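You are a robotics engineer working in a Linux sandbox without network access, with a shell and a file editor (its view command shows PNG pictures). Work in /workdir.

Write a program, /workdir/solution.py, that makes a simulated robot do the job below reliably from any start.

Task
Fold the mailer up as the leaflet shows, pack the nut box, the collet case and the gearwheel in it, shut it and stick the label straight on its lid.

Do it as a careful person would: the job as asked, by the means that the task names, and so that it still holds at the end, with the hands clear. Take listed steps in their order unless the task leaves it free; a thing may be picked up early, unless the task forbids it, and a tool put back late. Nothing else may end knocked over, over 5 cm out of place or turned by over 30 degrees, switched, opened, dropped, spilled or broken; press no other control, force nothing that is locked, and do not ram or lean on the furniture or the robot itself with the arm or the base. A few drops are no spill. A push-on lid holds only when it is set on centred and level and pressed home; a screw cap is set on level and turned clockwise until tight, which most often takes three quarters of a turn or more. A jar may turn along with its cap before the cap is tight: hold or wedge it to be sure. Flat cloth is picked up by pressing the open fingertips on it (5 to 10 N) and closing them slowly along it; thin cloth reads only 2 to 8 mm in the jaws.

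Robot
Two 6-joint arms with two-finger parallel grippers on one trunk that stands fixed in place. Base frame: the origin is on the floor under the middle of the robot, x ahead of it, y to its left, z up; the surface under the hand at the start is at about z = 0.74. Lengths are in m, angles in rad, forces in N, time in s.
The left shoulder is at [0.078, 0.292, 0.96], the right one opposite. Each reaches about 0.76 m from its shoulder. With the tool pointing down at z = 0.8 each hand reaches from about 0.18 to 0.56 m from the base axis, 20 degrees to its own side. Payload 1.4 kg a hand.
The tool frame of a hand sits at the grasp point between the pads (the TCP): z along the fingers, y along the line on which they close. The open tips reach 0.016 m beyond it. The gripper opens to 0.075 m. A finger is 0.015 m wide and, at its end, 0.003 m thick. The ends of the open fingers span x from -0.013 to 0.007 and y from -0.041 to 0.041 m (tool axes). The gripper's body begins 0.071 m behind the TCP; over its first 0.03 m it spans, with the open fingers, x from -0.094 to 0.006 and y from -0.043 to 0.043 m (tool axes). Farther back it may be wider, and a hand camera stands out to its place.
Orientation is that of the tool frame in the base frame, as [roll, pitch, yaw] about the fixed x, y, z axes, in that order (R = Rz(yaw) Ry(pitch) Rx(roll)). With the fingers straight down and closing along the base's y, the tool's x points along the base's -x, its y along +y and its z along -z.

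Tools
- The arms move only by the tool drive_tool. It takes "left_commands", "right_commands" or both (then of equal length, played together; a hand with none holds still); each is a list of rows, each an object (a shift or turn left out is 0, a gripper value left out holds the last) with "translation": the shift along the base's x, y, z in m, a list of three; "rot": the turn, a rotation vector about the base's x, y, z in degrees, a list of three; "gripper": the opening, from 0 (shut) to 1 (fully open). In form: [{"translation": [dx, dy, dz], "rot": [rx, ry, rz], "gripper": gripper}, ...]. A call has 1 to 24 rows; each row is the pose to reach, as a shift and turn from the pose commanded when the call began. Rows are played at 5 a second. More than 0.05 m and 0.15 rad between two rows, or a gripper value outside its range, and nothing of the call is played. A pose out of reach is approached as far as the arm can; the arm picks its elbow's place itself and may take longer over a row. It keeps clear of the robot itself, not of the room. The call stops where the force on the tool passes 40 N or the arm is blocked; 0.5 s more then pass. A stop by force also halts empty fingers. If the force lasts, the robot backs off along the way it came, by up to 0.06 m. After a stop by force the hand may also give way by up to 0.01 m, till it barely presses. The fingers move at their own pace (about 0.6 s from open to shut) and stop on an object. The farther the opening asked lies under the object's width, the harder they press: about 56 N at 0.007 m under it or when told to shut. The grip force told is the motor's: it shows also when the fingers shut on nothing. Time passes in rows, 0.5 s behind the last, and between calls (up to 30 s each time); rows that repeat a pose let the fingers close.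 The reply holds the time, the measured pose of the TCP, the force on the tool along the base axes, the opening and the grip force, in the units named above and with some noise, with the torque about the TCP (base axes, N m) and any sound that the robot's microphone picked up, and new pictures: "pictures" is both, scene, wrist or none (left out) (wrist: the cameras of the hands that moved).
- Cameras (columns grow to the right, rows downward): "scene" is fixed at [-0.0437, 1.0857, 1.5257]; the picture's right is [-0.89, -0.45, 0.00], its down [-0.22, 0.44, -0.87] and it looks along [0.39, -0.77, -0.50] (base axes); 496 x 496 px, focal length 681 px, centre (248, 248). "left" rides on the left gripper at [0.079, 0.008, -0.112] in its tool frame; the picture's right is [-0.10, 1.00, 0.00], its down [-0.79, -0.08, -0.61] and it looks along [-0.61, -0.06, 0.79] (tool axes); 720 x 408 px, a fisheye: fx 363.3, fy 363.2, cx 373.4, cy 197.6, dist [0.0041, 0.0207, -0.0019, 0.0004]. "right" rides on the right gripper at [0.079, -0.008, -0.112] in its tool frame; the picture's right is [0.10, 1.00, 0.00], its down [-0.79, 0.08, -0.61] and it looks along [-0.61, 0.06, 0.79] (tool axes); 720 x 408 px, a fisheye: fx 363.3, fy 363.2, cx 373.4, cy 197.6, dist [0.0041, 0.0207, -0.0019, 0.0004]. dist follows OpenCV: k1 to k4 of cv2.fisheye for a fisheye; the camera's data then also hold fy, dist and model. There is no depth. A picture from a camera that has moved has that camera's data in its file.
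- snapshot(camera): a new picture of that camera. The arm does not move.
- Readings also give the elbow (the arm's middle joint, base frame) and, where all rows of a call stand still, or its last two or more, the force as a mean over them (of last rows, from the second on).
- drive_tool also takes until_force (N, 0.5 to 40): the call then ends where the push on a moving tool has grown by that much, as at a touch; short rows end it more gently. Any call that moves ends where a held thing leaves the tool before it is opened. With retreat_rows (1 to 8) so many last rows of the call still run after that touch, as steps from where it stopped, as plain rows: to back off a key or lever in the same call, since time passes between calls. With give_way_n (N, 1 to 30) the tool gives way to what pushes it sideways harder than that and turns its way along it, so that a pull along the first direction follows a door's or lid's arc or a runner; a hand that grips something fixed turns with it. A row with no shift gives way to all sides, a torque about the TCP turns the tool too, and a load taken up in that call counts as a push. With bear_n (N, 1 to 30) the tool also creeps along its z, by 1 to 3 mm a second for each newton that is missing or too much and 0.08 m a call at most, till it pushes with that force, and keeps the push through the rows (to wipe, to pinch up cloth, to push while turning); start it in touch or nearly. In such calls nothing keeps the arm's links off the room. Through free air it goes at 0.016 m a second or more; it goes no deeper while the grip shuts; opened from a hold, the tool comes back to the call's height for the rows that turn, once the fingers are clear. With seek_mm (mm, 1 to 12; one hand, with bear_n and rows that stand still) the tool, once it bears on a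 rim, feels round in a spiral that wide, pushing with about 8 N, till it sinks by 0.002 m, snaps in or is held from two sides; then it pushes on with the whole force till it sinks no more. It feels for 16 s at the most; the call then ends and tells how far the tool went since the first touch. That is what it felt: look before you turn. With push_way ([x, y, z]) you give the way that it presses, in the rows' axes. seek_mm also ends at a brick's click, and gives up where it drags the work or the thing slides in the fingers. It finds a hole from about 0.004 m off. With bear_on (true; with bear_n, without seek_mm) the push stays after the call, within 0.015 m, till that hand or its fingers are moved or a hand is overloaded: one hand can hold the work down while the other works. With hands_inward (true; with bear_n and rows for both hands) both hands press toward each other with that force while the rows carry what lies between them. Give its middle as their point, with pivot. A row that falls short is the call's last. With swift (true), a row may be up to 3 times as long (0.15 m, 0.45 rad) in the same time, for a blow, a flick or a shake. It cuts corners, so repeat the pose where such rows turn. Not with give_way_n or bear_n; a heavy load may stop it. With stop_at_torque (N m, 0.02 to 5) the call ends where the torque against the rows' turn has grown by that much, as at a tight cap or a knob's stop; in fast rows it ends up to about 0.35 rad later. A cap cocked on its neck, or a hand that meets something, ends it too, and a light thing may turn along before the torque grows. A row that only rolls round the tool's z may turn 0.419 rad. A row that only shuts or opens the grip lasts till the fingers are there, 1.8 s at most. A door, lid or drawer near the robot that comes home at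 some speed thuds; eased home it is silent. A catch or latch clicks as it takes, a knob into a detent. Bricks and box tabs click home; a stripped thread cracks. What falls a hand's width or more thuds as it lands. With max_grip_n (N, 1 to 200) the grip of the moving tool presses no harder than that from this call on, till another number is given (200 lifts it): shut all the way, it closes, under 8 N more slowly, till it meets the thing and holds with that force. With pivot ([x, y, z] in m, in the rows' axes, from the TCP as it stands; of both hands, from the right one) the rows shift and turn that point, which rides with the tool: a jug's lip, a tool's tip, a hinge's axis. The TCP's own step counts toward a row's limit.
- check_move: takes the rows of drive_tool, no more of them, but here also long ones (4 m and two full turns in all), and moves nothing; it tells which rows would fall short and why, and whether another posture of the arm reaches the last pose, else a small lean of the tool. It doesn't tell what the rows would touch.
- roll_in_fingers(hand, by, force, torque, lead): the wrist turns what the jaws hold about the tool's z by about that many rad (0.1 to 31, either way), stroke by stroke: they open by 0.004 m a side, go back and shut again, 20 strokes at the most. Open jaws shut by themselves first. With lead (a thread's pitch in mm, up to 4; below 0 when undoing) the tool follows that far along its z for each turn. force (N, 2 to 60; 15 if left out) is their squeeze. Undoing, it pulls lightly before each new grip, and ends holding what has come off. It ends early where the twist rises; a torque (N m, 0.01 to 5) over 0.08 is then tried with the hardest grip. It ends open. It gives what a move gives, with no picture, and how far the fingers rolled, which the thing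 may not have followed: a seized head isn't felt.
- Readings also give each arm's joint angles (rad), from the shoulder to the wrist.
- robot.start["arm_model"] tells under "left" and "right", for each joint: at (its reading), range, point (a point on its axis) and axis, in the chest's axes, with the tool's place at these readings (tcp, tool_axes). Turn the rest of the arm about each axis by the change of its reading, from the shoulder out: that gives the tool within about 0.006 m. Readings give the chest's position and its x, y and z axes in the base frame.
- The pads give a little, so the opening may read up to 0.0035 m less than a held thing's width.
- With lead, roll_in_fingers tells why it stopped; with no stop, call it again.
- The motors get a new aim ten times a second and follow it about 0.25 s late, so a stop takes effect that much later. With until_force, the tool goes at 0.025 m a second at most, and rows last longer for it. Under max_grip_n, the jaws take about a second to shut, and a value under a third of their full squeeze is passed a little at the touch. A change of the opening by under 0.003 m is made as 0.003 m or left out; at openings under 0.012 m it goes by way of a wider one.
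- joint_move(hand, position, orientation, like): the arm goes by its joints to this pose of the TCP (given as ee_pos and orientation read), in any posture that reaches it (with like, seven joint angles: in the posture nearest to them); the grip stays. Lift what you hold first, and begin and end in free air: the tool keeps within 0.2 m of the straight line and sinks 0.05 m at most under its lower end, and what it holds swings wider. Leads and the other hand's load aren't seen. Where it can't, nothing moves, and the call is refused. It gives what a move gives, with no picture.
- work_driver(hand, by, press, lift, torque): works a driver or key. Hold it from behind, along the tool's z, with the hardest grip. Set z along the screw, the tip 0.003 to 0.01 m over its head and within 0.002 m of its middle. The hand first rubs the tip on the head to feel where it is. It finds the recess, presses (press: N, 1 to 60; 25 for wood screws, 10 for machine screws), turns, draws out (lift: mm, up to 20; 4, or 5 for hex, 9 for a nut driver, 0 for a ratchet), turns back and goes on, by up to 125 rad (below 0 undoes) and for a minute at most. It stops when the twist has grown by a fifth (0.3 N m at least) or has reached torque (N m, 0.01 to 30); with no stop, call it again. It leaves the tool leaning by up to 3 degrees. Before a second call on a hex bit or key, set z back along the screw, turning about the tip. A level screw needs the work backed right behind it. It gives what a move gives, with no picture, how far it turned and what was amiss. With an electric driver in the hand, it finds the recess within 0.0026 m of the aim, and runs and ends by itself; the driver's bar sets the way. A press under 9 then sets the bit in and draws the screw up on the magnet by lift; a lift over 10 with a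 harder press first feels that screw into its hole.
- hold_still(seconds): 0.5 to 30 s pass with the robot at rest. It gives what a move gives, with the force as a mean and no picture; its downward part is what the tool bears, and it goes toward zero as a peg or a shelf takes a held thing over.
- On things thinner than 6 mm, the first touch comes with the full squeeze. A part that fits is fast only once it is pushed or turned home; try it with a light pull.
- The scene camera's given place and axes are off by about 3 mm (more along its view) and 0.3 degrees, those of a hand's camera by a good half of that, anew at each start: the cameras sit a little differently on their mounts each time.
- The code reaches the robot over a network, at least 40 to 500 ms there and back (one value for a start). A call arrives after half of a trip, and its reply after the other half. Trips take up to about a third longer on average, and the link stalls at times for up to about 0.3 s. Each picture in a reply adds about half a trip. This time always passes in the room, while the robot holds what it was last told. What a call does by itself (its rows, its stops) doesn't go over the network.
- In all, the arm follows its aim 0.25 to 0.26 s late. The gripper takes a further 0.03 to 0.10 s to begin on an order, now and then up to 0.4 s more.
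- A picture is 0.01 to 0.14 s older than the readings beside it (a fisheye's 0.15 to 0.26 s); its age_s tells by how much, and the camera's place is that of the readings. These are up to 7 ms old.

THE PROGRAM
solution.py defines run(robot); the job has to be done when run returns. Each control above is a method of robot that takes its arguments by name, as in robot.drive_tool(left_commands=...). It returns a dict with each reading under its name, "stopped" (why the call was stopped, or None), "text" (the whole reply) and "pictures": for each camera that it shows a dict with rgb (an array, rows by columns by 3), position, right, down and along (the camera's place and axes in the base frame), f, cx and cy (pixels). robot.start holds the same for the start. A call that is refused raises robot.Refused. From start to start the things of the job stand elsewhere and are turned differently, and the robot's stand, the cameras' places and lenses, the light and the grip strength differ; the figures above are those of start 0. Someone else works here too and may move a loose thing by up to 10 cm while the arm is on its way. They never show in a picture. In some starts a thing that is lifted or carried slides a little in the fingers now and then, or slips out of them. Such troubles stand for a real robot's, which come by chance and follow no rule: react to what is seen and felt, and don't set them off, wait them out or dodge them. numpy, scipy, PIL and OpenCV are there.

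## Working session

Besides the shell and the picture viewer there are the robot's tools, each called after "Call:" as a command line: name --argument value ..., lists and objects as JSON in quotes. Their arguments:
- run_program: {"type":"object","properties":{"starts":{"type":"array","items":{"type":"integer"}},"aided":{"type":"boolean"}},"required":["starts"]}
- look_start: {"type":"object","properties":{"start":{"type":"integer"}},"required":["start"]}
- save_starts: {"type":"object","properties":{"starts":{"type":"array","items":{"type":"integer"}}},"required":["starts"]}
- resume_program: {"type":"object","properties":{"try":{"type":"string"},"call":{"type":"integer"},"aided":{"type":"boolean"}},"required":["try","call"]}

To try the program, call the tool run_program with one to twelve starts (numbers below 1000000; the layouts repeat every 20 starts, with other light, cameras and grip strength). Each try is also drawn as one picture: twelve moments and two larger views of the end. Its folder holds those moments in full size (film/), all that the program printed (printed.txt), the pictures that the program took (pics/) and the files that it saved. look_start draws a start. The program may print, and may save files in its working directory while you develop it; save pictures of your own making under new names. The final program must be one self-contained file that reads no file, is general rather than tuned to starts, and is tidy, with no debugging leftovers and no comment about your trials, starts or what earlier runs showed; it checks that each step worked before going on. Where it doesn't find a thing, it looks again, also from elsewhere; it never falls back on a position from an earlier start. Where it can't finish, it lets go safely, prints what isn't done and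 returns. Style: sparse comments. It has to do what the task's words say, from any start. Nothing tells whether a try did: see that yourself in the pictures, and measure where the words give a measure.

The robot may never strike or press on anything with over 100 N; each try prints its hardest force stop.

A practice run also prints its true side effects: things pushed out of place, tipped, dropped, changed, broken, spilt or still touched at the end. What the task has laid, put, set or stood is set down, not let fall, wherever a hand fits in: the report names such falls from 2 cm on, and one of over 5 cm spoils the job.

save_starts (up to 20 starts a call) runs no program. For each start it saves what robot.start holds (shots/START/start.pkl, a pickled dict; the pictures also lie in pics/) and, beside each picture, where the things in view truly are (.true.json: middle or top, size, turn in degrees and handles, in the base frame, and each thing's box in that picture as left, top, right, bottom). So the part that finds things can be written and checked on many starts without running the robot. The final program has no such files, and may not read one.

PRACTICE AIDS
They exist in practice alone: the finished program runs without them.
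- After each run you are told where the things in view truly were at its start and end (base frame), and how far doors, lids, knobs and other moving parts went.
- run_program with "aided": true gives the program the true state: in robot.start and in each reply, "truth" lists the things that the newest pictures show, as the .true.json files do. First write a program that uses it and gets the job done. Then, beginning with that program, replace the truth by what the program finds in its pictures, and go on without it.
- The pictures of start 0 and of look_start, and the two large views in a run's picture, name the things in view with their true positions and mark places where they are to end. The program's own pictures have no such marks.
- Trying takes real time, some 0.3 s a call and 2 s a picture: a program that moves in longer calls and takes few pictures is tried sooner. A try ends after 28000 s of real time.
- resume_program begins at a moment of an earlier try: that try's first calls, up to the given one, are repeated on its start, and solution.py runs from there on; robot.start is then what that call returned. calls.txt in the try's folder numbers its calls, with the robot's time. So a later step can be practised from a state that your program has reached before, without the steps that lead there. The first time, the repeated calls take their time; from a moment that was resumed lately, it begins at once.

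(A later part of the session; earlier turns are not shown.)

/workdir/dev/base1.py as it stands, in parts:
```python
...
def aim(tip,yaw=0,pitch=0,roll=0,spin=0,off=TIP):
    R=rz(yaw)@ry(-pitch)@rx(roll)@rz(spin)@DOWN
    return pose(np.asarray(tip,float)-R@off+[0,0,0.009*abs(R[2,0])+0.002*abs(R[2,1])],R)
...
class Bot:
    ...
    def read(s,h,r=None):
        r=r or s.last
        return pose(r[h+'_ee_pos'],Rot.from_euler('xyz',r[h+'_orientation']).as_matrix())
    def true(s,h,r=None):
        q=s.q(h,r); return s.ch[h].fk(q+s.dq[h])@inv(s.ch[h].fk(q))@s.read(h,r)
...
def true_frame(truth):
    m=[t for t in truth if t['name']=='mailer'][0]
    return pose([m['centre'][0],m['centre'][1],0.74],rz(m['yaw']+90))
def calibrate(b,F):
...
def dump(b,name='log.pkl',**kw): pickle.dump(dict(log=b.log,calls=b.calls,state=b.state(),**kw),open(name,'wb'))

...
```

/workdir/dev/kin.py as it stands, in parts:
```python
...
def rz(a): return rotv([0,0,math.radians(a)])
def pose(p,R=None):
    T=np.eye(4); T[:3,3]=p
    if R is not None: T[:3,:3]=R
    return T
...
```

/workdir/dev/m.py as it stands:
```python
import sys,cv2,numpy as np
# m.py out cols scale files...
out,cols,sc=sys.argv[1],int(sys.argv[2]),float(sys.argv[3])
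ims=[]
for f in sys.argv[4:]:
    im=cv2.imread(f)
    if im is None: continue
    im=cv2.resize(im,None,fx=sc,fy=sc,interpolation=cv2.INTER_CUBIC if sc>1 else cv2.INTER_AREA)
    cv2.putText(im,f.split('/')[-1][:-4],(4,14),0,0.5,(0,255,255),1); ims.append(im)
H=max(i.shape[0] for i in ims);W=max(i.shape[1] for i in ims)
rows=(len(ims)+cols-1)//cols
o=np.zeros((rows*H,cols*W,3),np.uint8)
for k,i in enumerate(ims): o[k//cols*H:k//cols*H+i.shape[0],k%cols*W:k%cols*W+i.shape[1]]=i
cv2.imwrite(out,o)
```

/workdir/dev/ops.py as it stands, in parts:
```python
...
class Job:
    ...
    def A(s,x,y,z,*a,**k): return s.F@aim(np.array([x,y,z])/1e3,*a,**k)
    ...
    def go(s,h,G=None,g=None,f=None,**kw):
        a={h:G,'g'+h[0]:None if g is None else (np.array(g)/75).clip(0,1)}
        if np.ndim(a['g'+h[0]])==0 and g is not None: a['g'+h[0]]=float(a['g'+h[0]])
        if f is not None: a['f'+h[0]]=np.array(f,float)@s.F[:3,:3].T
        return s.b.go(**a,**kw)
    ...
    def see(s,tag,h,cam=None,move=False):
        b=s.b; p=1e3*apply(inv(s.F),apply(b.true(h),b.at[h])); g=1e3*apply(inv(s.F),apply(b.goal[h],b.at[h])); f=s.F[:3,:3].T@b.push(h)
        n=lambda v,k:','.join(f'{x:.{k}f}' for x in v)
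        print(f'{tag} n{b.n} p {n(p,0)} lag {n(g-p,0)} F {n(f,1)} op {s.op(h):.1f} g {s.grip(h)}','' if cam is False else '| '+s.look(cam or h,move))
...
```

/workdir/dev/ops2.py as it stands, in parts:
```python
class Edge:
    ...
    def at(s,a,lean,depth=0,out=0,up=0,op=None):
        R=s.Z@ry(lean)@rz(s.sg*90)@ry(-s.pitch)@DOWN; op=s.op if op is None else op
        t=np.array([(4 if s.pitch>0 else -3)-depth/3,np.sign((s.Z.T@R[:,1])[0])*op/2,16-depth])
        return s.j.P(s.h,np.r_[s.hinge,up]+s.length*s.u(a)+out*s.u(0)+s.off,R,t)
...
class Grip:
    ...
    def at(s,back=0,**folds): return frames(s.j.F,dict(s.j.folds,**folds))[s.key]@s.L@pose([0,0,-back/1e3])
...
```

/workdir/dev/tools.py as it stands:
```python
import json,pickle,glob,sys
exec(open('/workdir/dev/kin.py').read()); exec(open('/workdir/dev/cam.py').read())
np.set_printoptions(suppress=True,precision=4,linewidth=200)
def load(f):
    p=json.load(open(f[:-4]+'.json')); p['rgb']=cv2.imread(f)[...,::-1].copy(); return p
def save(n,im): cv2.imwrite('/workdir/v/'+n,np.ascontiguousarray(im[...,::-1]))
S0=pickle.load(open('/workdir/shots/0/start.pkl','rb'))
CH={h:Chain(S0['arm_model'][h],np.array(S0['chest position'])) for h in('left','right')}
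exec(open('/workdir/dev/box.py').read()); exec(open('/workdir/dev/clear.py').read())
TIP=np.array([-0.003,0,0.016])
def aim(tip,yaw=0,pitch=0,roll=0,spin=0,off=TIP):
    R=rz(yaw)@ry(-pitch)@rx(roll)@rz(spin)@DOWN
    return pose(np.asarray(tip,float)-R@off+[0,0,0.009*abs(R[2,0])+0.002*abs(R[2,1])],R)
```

View /workdir/v/a.png

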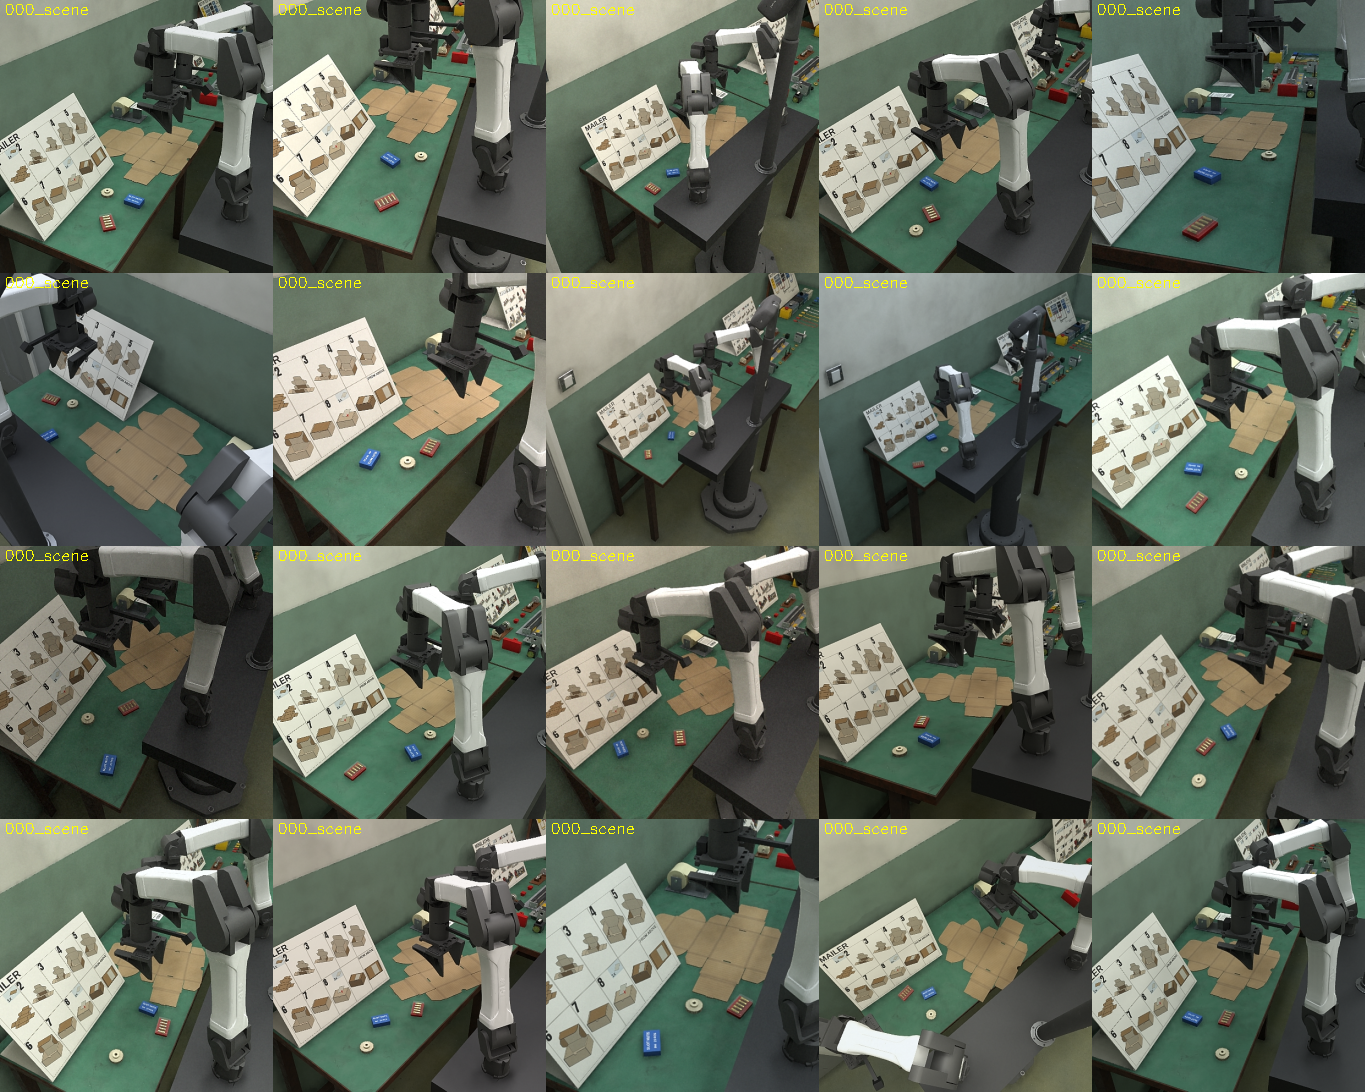

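```bash
cd /workdir/dev; cat > e22.py <<'E'
def run(robot):
    b=Bot(robot); h='left'
    try:
        j=Job(b,calibrate(b,true_frame(robot.start['truth']))); b.at[h]=np.array([0,0,0.016]); F=j.F
        G=lambda z,x=0,y=0,a=0:F@pose([x/1e3,y/1e3,0],rz(a))@aim(np.array([0,20,z])/1e3,-20,10)
        j.go('right',j.A(-60,-250,150))
        j.go(h,[G(60),G(10)],70,hold=1); j.go(h,G(3),f=(0,0,-4),step=0.001,hold=2); j.see('on',h)
        j.go(h,G(3,0,30),f=[(0,1.5,-5)],step=0.003,hold=3); j.see('left',h)
        j.go(h,G(3,-30,30),f=[(-1.5,0,-5)],step=0.003,hold=3); j.see('back',h)
        j.go(h,G(3,-30,30,-12),f=[(0,0,-8)],turn=0.03,hold=3); j.see('turn',h)
        j.go(h,G(3,-30,0,-12),f=[(0,-5,-12)],step=0.003,hold=3); j.see('right',h)
    finally: dump(b)
E
./mk e22.py
```

```text
(no output)
```

Call:
run_program --starts '[0,3,14]' --aided true

```text
start 0: the program ran to its end; ended at 52 s after 24 calls; force stops 0; side effects: spares box is still touched; picture: runs/095_start0/film.png
truly, at the start (base frame, m): mailer middle [0.42, -0.067, 0.741], turned -92.0 degrees; nut box middle [0.379, 0.254, 0.748], turned 179.0 degrees; mailer inside top [0.424, -0.067, 0.743], turned -92.0 degrees; collet case middle [0.407, 0.375, 0.748], turned -47.0 degrees; gearwheel middle [0.479, 0.252, 0.748], turned -157.0 degrees; label middle [0.61, -0.28, 0.806], turned -90.0 degrees; mailer front wall middle [0.337, -0.064, 0.741], turned to 0.0 degrees (shut 90.0, open 0.0); mailer right front ear middle [0.334, -0.166, 0.741], turned to -0.0 degrees (shut 90.0, open 0.0); mailer right outer wall middle [0.416, -0.183, 0.741], turned to -0.0 degrees (shut 90.0, open 0.0); mailer left front ear middle [0.342, 0.039, 0.741], turned to -0.0 degrees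 (shut 90.0, open 0.0); mailer right wall top middle [0.414, -0.218, 0.741], turned to -0.0 degrees (shut 90.0, open 0.0); mailer right inner wall middle [0.413, -0.253, 0.741], turned to -0.0 degrees (shut 90.0, open 0.0); mailer left outer wall middle [0.425, 0.049, 0.741], turned to -0.0 degrees (shut 90.0, open 0.0); mailer back wall middle [0.504, -0.07, 0.741], turned to -0.0 degrees (shut 90.0, open 0.0); mailer right back ear middle [0.499, -0.172, 0.741], turned to 0.0 degrees (shut 90.0, open 0.0); mailer left wall top middle [0.426, 0.085, 0.741], turned to -0.0 degrees (shut 90.0, open 0.0)
truly, at the end (base frame, m): mailer middle [0.411, -0.062, 0.741], turned -91.0 degrees; nut box middle [0.379, 0.254, 0.748], turned 179.0 degrees; mailer inside top [0.415, -0.063, 0.743], turned -91.0 degrees; collet case middle [0.407, 0.375, 0.748], turned -47.0 degrees; gearwheel middle [0.479, 0.252, 0.748], turned -157.0 degrees; label middle [0.61, -0.28, 0.806], turned -90.0 degrees; mailer front wall middle [0.327, -0.061, 0.742], turned to 0.0 degrees (shut 90.0, open 0.0); mailer left outer wall middle [0.413, 0.053, 0.742], turned to 0.0 degrees (shut 90.0, open 0.0); mailer left front ear middle [0.33, 0.042, 0.742], turned to 0.0 degrees (shut 90.0, open 0.0); mailer back wall middle [0.495, -0.064, 0.742], turned to 0.0 degrees (shut 90.0, open 0.0); mailer left wall top middle [0.414, 0.089, 0.742], turned to 0.0 degrees (shut 90.0, open 0.0); mailer left back ear middle [0.495, 0.038, 0.742], turned to 0.0 degrees (shut 90.0, open 0.0); mailer right front ear middle [0.326, -0.163, 0.742], turned to 0.0 degrees (shut 90.0, open 0.0); mailer right outer wall middle [0.408, -0.178, 0.742], turned to 0.0 degrees (shut 90.0, open 0.0); mailer left inner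 wall middle [0.415, 0.124, 0.742], turned to 0.0 degrees (shut 90.0, open 0.0); mailer right back ear middle [0.491, -0.167, 0.742], turned to 0.0 degrees (shut 90.0, open 0.0)
truly, parts that move: mailer front wall turns from 90 (shut) to 0 (open) degrees: 0 at the start, 0 to 0 on the way, 0 at the end; mailer right front ear turns from 90 (shut) to 0 (open) degrees: -0 at the start, -0 to -0 on the way, 0 at the end; mailer right outer wall turns from 90 (shut) to 0 (open) degrees: -0 at the start, -0 to -0 on the way, 0 at the end; mailer left front ear turns from 90 (shut) to 0 (open) degrees: -0 at the start, -0 to -0 on the way, 0 at the end; mailer right wall top turns from 90 (shut) to 0 (open) degrees: -0 at the start, -0 to -0 on the way, -0 at the end; mailer right inner wall turns from 90 (shut) to 0 (open) degrees: -0 at the start, -0 to -0 on the way, -0 at the end; mailer left outer wall turns from 90 (shut) to 0 (open) degrees: -0 at the start, -0 to -0 on the way, 0 at the end; mailer back wall turns from 90 (shut) to 0 (open) degrees: -0 at the start, -0 to -0 on the way, 0 at the end
cal cost 26.57257965271255 [-0.002   0.0008 -0.0006]
on n15 p -5,23,1 lag 2,-2,3 F 0.2,-0.2,-3.4 op 70.0 g 0.0 | M [0.42, -0.067, 0.741] -2 0 
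left n17 p -3,43,1 lag 1,8,3 F -0.0,2.4,-3.6 op 70.0 g 0.1 | M [0.42, -0.065, 0.741] -2 0 
back n19 p -28,49,1 lag -5,2,3 F -2.2,0.7,-3.1 op 70.0 g 0.0 | M [0.412, -0.059, 0.742] -2 0 
turn n21 p -27,50,0 lag -1,1,4 F -0.4,0.4,-6.3 op 70.0 g 0.2 | M [0.412, -0.059, 0.741] -2 0 
right n23 p -30,35,1 lag 2,-14,3 F -0.3,-6.4,-11.7 op 69.6 g 0.0 | M [0.411, -0.062, 0.741] -1 0

start 3: the program ran to its end; ended at 53 s after 24 calls; force stops 0; side effects: spares box is still touched; picture: runs/095_start3/film.png
truly, at the start (base frame, m): mailer middle [0.411, -0.057, 0.741], turned -88.0 degrees; nut box middle [0.427, 0.218, 0.748], turned 173.0 degrees; mailer inside top [0.415, -0.056, 0.743], turned -88.0 degrees; collet case middle [0.338, 0.32, 0.748], turned -30.0 degrees; gearwheel middle [0.333, 0.399, 0.748], turned -42.0 degrees; label middle [0.51, -0.28, 0.806], turned -90.0 degrees; red gear guard middle [0.29, -0.584, 0.765], turned -90.0 degrees; motor module middle [0.19, -0.581, 0.766], turned -90.0 degrees; mailer left inner wall middle [0.405, 0.13, 0.741], turned to -0.0 degrees (shut 90.0, open 0.0); mailer left wall top middle [0.406, 0.095, 0.741], turned to -0.0 degrees (shut 90.0, open 0.0); mailer left front ear middle [0.325, 0.044, 0.741], turned to -0.0 degrees (shut 90.0, open 0.0); leaflet middle [0.585, 0.304, 0.873], turned -89.0 degrees; mailer left outer wall middle [0.407, 0.059, 0.741], turned to -0.0 degrees (shut 90.0, open 0.0); spindle gear middle [0.4, -0.643, 0.767], turned 0.0 degrees; mailer right inner wall middle [0.416, -0.243, 0.741], turned to -0.0 degrees (shut 90.0, open 0.0); headstock middle [0.22, -0.675, 0.776], turned -90.0 degrees
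truly, at the end (base frame, m): mailer middle [0.398, -0.046, 0.741], turned -86.0 degrees; nut box middle [0.427, 0.218, 0.748], turned 173.0 degrees; mailer inside top [0.402, -0.046, 0.743], turned -86.0 degrees; collet case middle [0.338, 0.32, 0.748], turned -30.0 degrees; gearwheel middle [0.333, 0.399, 0.748], turned -42.0 degrees; label middle [0.51, -0.28, 0.806], turned -90.0 degrees; mailer front wall middle [0.315, -0.051, 0.742], turned to 0.0 degrees (shut 90.0, open 0.0); mailer left outer wall middle [0.391, 0.07, 0.742], turned to 0.0 degrees (shut 90.0, open 0.0); mailer left front ear middle [0.31, 0.051, 0.742], turned to 0.0 degrees (shut 90.0, open 0.0); mailer back wall middle [0.482, -0.041, 0.741], turned to -0.0 degrees (shut 90.0, open 0.0); mailer left wall top middle [0.389, 0.106, 0.742], turned to -0.0 degrees (shut 90.0, open 0.0); mailer left back ear middle [0.474, 0.062, 0.742], turned to 0.0 degrees (shut 90.0, open 0.0); mailer right front ear middle [0.323, -0.154, 0.742], turned to 0.0 degrees (shut 90.0, open 0.0); mailer right outer wall middle [0.406, -0.162, 0.742], turned to 0.0 degrees (shut 90.0, open 0.0); mailer right back ear middle [0.487, -0.143, 0.742], turned to 0.0 degrees (shut 90.0, open 0.0); mailer left inner wall middle [0.386, 0.14, 0.742], turned to -0.0 degrees (shut 90.0, open 0.0)
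truly, parts that move: mailer left inner wall turns from 90 (shut) to 0 (open) degrees: -0 at the start, -0 to -0 on the way, -0 at the end; mailer left wall top turns from 90 (shut) to 0 (open) degrees: -0 at the start, -0 to -0 on the way, -0 at the end; mailer left front ear turns from 90 (shut) to 0 (open) degrees: -0 at the start, -0 to -0 on the way, 0 at the end; mailer left outer wall turns from 90 (shut) to 0 (open) degrees: -0 at the start, -0 to -0 on the way, 0 at the end; mailer right inner wall turns from 90 (shut) to 0 (open) degrees: -0 at the start, -0 to -0 on the way, -0 at the end; mailer right wall top turns from 90 (shut) to 0 (open) degrees: -0 at the start, -0 to -0 on the way, -0 at the end; mailer right front ear turns from 90 (shut) to 0 (open) degrees: -0 at the start, -0 to -0 on the way, 0 at the end; mailer front wall turns from 90 (shut) to 0 (open) degrees: 0 at the start, 0 to 0 on the way, 0 at the end
cal cost 40.58436803994236 [-0.0016  0.0018  0.0071]
on n15 p -7,26,-3 lag 4,-5,7 F 0.2,-0.1,-1.9 op 70.1 g 0.2 | M [0.411, -0.057, 0.741] 2 0 
left n17 p -6,50,-4 lag 4,1,8 F 0.2,2.2,-2.1 op 70.1 g 0.0 | M [0.41, -0.051, 0.741] 1 0 
back n19 p -34,52,-3 lag 1,-1,7 F -1.5,0.4,-2.3 op 70.1 g 0.0 | M [0.399, -0.045, 0.741] 4 0 
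turn n21 p -31,53,-4 lag 3,-2,8 F -0.1,0.2,-5.1 op 70.1 g 0.2 | M [0.398, -0.045, 0.741] 4 0 
right n23 p -35,30,-5 lag 7,-9,9 F 0.3,-5.7,-9.7 op 69.4 g 0.1 | M [0.398, -0.046, 0.741] 4 0

start 14: the program ran to its end; ended at 51 s after 24 calls; force stops 0; side effects: spares box is still touched; picture: runs/095_start14/film.png
truly, at the start (base frame, m): mailer middle [0.4, -0.089, 0.741], turned -108.0 degrees; nut box middle [0.391, 0.203, 0.748], turned 142.0 degrees; mailer inside top [0.403, -0.09, 0.743], turned -108.0 degrees; collet case middle [0.435, 0.286, 0.748], turned 78.0 degrees; gearwheel middle [0.397, 0.403, 0.748], turned 139.0 degrees; label middle [0.61, -0.28, 0.806], turned -90.0 degrees; mailer right front ear middle [0.289, -0.16, 0.741], turned to -0.0 degrees (shut 90.0, open 0.0); mailer front wall middle [0.32, -0.062, 0.741], turned to 0.0 degrees (shut 90.0, open 0.0); mailer right outer wall middle [0.363, -0.199, 0.741], turned to -0.0 degrees (shut 90.0, open 0.0); mailer right wall top middle [0.352, -0.233, 0.741], turned to -0.0 degrees (shut 90.0, open 0.0); mailer right inner wall middle [0.341, -0.266, 0.741], turned to -0.0 degrees (shut 90.0, open 0.0); mailer right back ear middle [0.446, -0.212, 0.741], turned to 0.0 degrees (shut 90.0, open 0.0); mailer back wall middle [0.48, -0.115, 0.741], turned to -0.0 degrees (shut 90.0, open 0.0); mailer left front ear middle [0.354, 0.035, 0.741], turned to -0.0 degrees (shut 90.0, open 0.0); mailer left outer wall middle [0.436, 0.021, 0.741], turned to -0.0 degrees (shut 90.0, open 0.0); mailer left back ear middle [0.51, -0.017, 0.741], turned to 0.0 degrees (shut 90.0, open 0.0)
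truly, at the end (base frame, m): mailer middle [0.396, -0.08, 0.741], turned -108.0 degrees; nut box middle [0.391, 0.203, 0.748], turned 142.0 degrees; mailer inside top [0.399, -0.081, 0.743], turned -108.0 degrees; collet case middle [0.435, 0.286, 0.748], turned 78.0 degrees; gearwheel middle [0.397, 0.403, 0.748], turned 139.0 degrees; label middle [0.61, -0.28, 0.806], turned -90.0 degrees; mailer front wall middle [0.316, -0.054, 0.742], turned to 0.0 degrees (shut 90.0, open 0.0); mailer left outer wall middle [0.432, 0.03, 0.742], turned to 0.0 degrees (shut 90.0, open 0.0); mailer left front ear middle [0.349, 0.044, 0.742], turned to 0.0 degrees (shut 90.0, open 0.0); mailer back wall middle [0.476, -0.106, 0.742], turned to 0.0 degrees (shut 90.0, open 0.0); mailer left wall top middle [0.443, 0.064, 0.742], turned to 0.0 degrees (shut 90.0, open 0.0); mailer left back ear middle [0.506, -0.008, 0.742], turned to 0.0 degrees (shut 90.0, open 0.0); mailer right front ear middle [0.285, -0.151, 0.742], turned to 0.0 degrees (shut 90.0, open 0.0); mailer right outer wall middle [0.359, -0.19, 0.742], turned to 0.0 degrees (shut 90.0, open 0.0); mailer left inner wall middle [0.454, 0.098, 0.742], turned to -0.0 degrees (shut 90.0, open 0.0); mailer right back ear middle [0.442, -0.203, 0.742], turned to 0.0 degrees (shut 90.0, open 0.0)
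truly, parts that move: mailer right front ear turns from 90 (shut) to 0 (open) degrees: -0 at the start, -0 to -0 on the way, 0 at the end; mailer front wall turns from 90 (shut) to 0 (open) degrees: 0 at the start, 0 to 0 on the way, 0 at the end; mailer right outer wall turns from 90 (shut) to 0 (open) degrees: -0 at the start, -0 to -0 on the way, 0 at the end; mailer right wall top turns from 90 (shut) to 0 (open) degrees: -0 at the start, -0 to -0 on the way, -0 at the end; mailer right inner wall turns from 90 (shut) to 0 (open) degrees: -0 at the start, -0 to -0 on the way, -0 at the end; mailer right back ear turns from 90 (shut) to 0 (open) degrees: 0 at the start, 0 to 0 on the way, 0 at the end; mailer back wall turns from 90 (shut) to 0 (open) degrees: -0 at the start, -0 to -0 on the way, 0 at the end; mailer left front ear turns from 90 (shut) to 0 (open) degrees: -0 at the start, -0 to -0 on the way, 0 at the end
cal cost 44.925950312812695 [-0.0021 -0.0008 -0.015 ]
on n15 p -6,23,1 lag 3,-2,3 F 0.2,-0.1,-3.4 op 70.0 g 0.0 | M [0.4, -0.089, 0.741] -18 0 
left n17 p -5,45,0 lag 2,6,4 F -0.0,2.3,-3.6 op 70.0 g 0.0 | M [0.4, -0.087, 0.741] -19 0 
back n19 p -27,48,0 lag -6,3,4 F -2.3,0.8,-3.0 op 69.9 g 0.1 | M [0.396, -0.079, 0.742] -18 0 
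turn n21 p -26,49,0 lag -2,2,4 F -0.7,0.6,-6.1 op 70.0 g 0.1 | M [0.396, -0.079, 0.741] -18 0 
right n23 p -29,30,1 lag 0,-9,4 F -0.1,-5.9,-11.2 op 69.5 g 0.1 | M [0.396, -0.08, 0.741] -18 0
```

```bash
cd /workdir/runs; for r in 095*; do stat -c '%w %y' $r/printed.txt | cut -c12-19,47-55; done
```

```text
02:57:30 02:58:34
02:57:27 02:58:30
02:57:30 02:58:35
```

```bash
cd /workdir/dev
cat > an25.py <<'E'
exec(open('tools.py').read())
S={}
for i in range(20):
    for t in json.load(open(f'../shots/{i}/pics/000_scene.true.json'))['things']:
        if t['name'] in('nut box','collet case','gearwheel','label','leaflet','mailer'): S.setdefault(t['name'],[]).append((i,t))
for k,v in S.items(): print(k,len(v),{tuple(t['size']) for i,t in v},{t['centre'][2] for i,t in v})
L={i:t for i,t in S['label']}
print([(i,np.round(np.array(t['centre'][:2])-L[i]['centre'][:2],3).tolist(),t['yaw']) for i,t in S['leaflet'] if i in L]); print({t['yaw'] for t in L.values()})
for i in range(20): print(i,[(k[0],t['centre'][:2],t['yaw']) for k in('nut box','collet case','gearwheel') for n,t in S[k] if n==i])
E
python3 an25.py; python3 m.py ../v/a.png 4 0.45 $(for i in 2 4 5 8 10 12 13 17; do echo ../shots/$i/pics/000_left.png ../shots/$i/pics/000_right.png; done)
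```

```text
mailer 20 {(0.166, 0.103, 0.003)} {0.741}
nut box 20 {(0.056, 0.036, 0.017)} {0.748}
collet case 20 {(0.06, 0.038, 0.017)} {0.748}
gearwheel 20 {(0.039, 0.039, 0.017)} {0.748}
label 20 {(0.06, 0.085, 0.0)} {0.806}
leaflet 5 {(0.42, 0.193, 0.265)} {0.873}
[(3, [0.075, 0.584], -89.0), (5, [0.074, 0.585], -90.0), (7, [0.074, 0.585], -90.0), (8, [0.074, 0.585], -90.0), (9, [0.074, 0.573], -91.0)]
{-90.0}
0 [('n', [0.379, 0.254], 179.0), ('c', [0.407, 0.375], -47.0), ('g', [0.479, 0.252], -157.0)]
1 [('n', [0.367, 0.202], -23.0), ('c', [0.317, 0.358], 49.0), ('g', [0.278, 0.154], -135.0)]
2 [('n', [0.288, 0.187], -130.0), ('c', [0.292, 0.31], -179.0), ('g', [0.255, 0.098], 174.0)]
3 [('n', [0.427, 0.218], 173.0), ('c', [0.338, 0.32], -30.0), ('g', [0.333, 0.399], -42.0)]
4 [('n', [0.405, 0.198], -26.0), ('c', [0.358, 0.394], -111.0), ('g', [0.28, 0.049], -99.0)]
5 [('n', [0.216, 0.332], 170.0), ('c', [0.333, 0.468], 109.0), ('g', [0.373, 0.391], 47.0)]
6 [('n', [0.472, 0.337], 110.0), ('c', [0.377, 0.195], -77.0), ('g', [0.388, 0.279], 157.0)]
7 [('n', [0.326, 0.28], -58.0), ('c', [0.344, 0.466], -45.0), ('g', [0.241, 0.193], -93.0)]
8 [('n', [0.44, 0.167], -107.0), ('c', [0.338, 0.378], -127.0), ('g', [0.311, 0.197], -37.0)]
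9 [('n', [0.446, 0.284], 22.0), ('c', [0.367, 0.377], -94.0), ('g', [0.304, 0.219], -131.0)]
10 [('n', [0.24, 0.485], -72.0), ('c', [0.284, 0.281], -121.0), ('g', [0.379, 0.378], 174.0)]
11 [('n', [0.317, 0.192], -30.0), ('c', [0.416, 0.358], 88.0), ('g', [0.32, 0.088], -29.0)]
12 [('n', [0.424, 0.475], 154.0), ('c', [0.298, 0.319], -47.0), ('g', [0.412, 0.383], -169.0)]
13 [('n', [0.381, 0.227], -13.0), ('c', [0.452, 0.144], 104.0), ('g', [0.428, 0.311], -2.0)]
14 [('n', [0.391, 0.203], 142.0), ('c', [0.435, 0.286], 78.0), ('g', [0.397, 0.403], 139.0)]
15 [('n', [0.331, 0.133], 179.0), ('c', [0.261, 0.178], 99.0), ('g', [0.347, 0.329], 159.0)]
16 [('n', [0.468, 0.281], -126.0), ('c', [0.407, 0.162], 119.0), ('g', [0.429, 0.388], 144.0)]
17 [('n', [0.355, 0.318], -62.0), ('c', [0.208, 0.142], -105.0), ('g', [0.31, 0.181], -172.0)]
18 [('n', [0.366, 0.208], -102.0), ('c', [0.431, 0.282], -81.0), ('g', [0.289, 0.256], -105.0)]
19 [('n', [0.47, 0.229], -7.0), ('c', [0.368, 0.186], -90.0), ('g', [0.328, 0.327], 47.0)]
```

View /workdir/v/a.png

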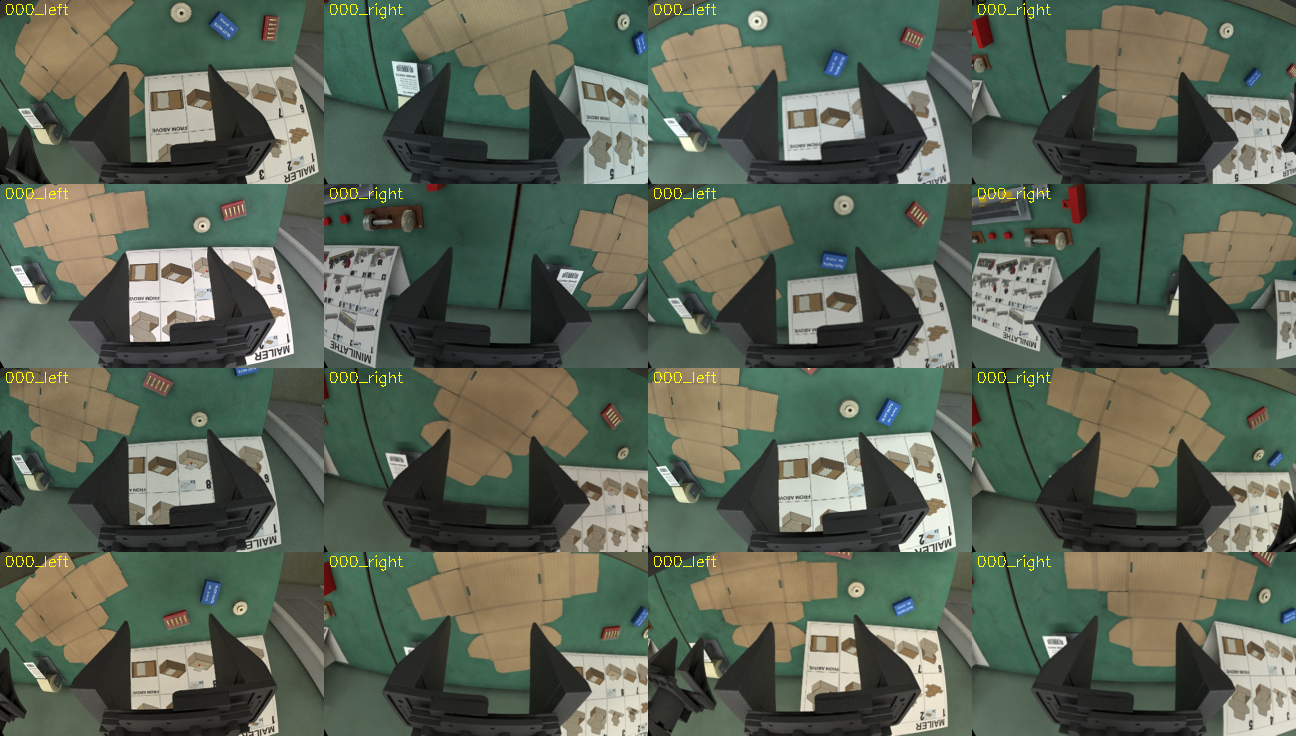

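```bash
cd /workdir; ls; ls dev | head -200
```

```text
__pycache__
dev
pics
runs
shots
solution.py
start0
v
an1.py
an10.py
an11.py
an12.py
an13.py
an14.py
an15.py
an16.py
an17.py
an18.py
an19.py
an2.py
an20.py
an21.py
an22.py
an23.py
an24.py
an25.py
an3.py
an4.py
an5.py
an6.py
an7.py
an8.py
an9.py
arm.py
base0.py
base1.py
box.py
cam.py
clear.py
cp.py
e1.py
e10.py
e11.py
e12.py
e13.py
e14.py
e15.py
e16.py
e17.py
e18.py
e19.py
e2.py
e20.py
e21.py
e22.py
e3.py
e4.py
e5.py
e6.py
e7.py
e8.py
e9.py
flat.py
kin.py
lay.py
m.py
mk
ops.py
ops2.py
ops3.py
ops4.py
ops5.py
ops6.py
ops_old.py
pr
srch.py
tools.py
```

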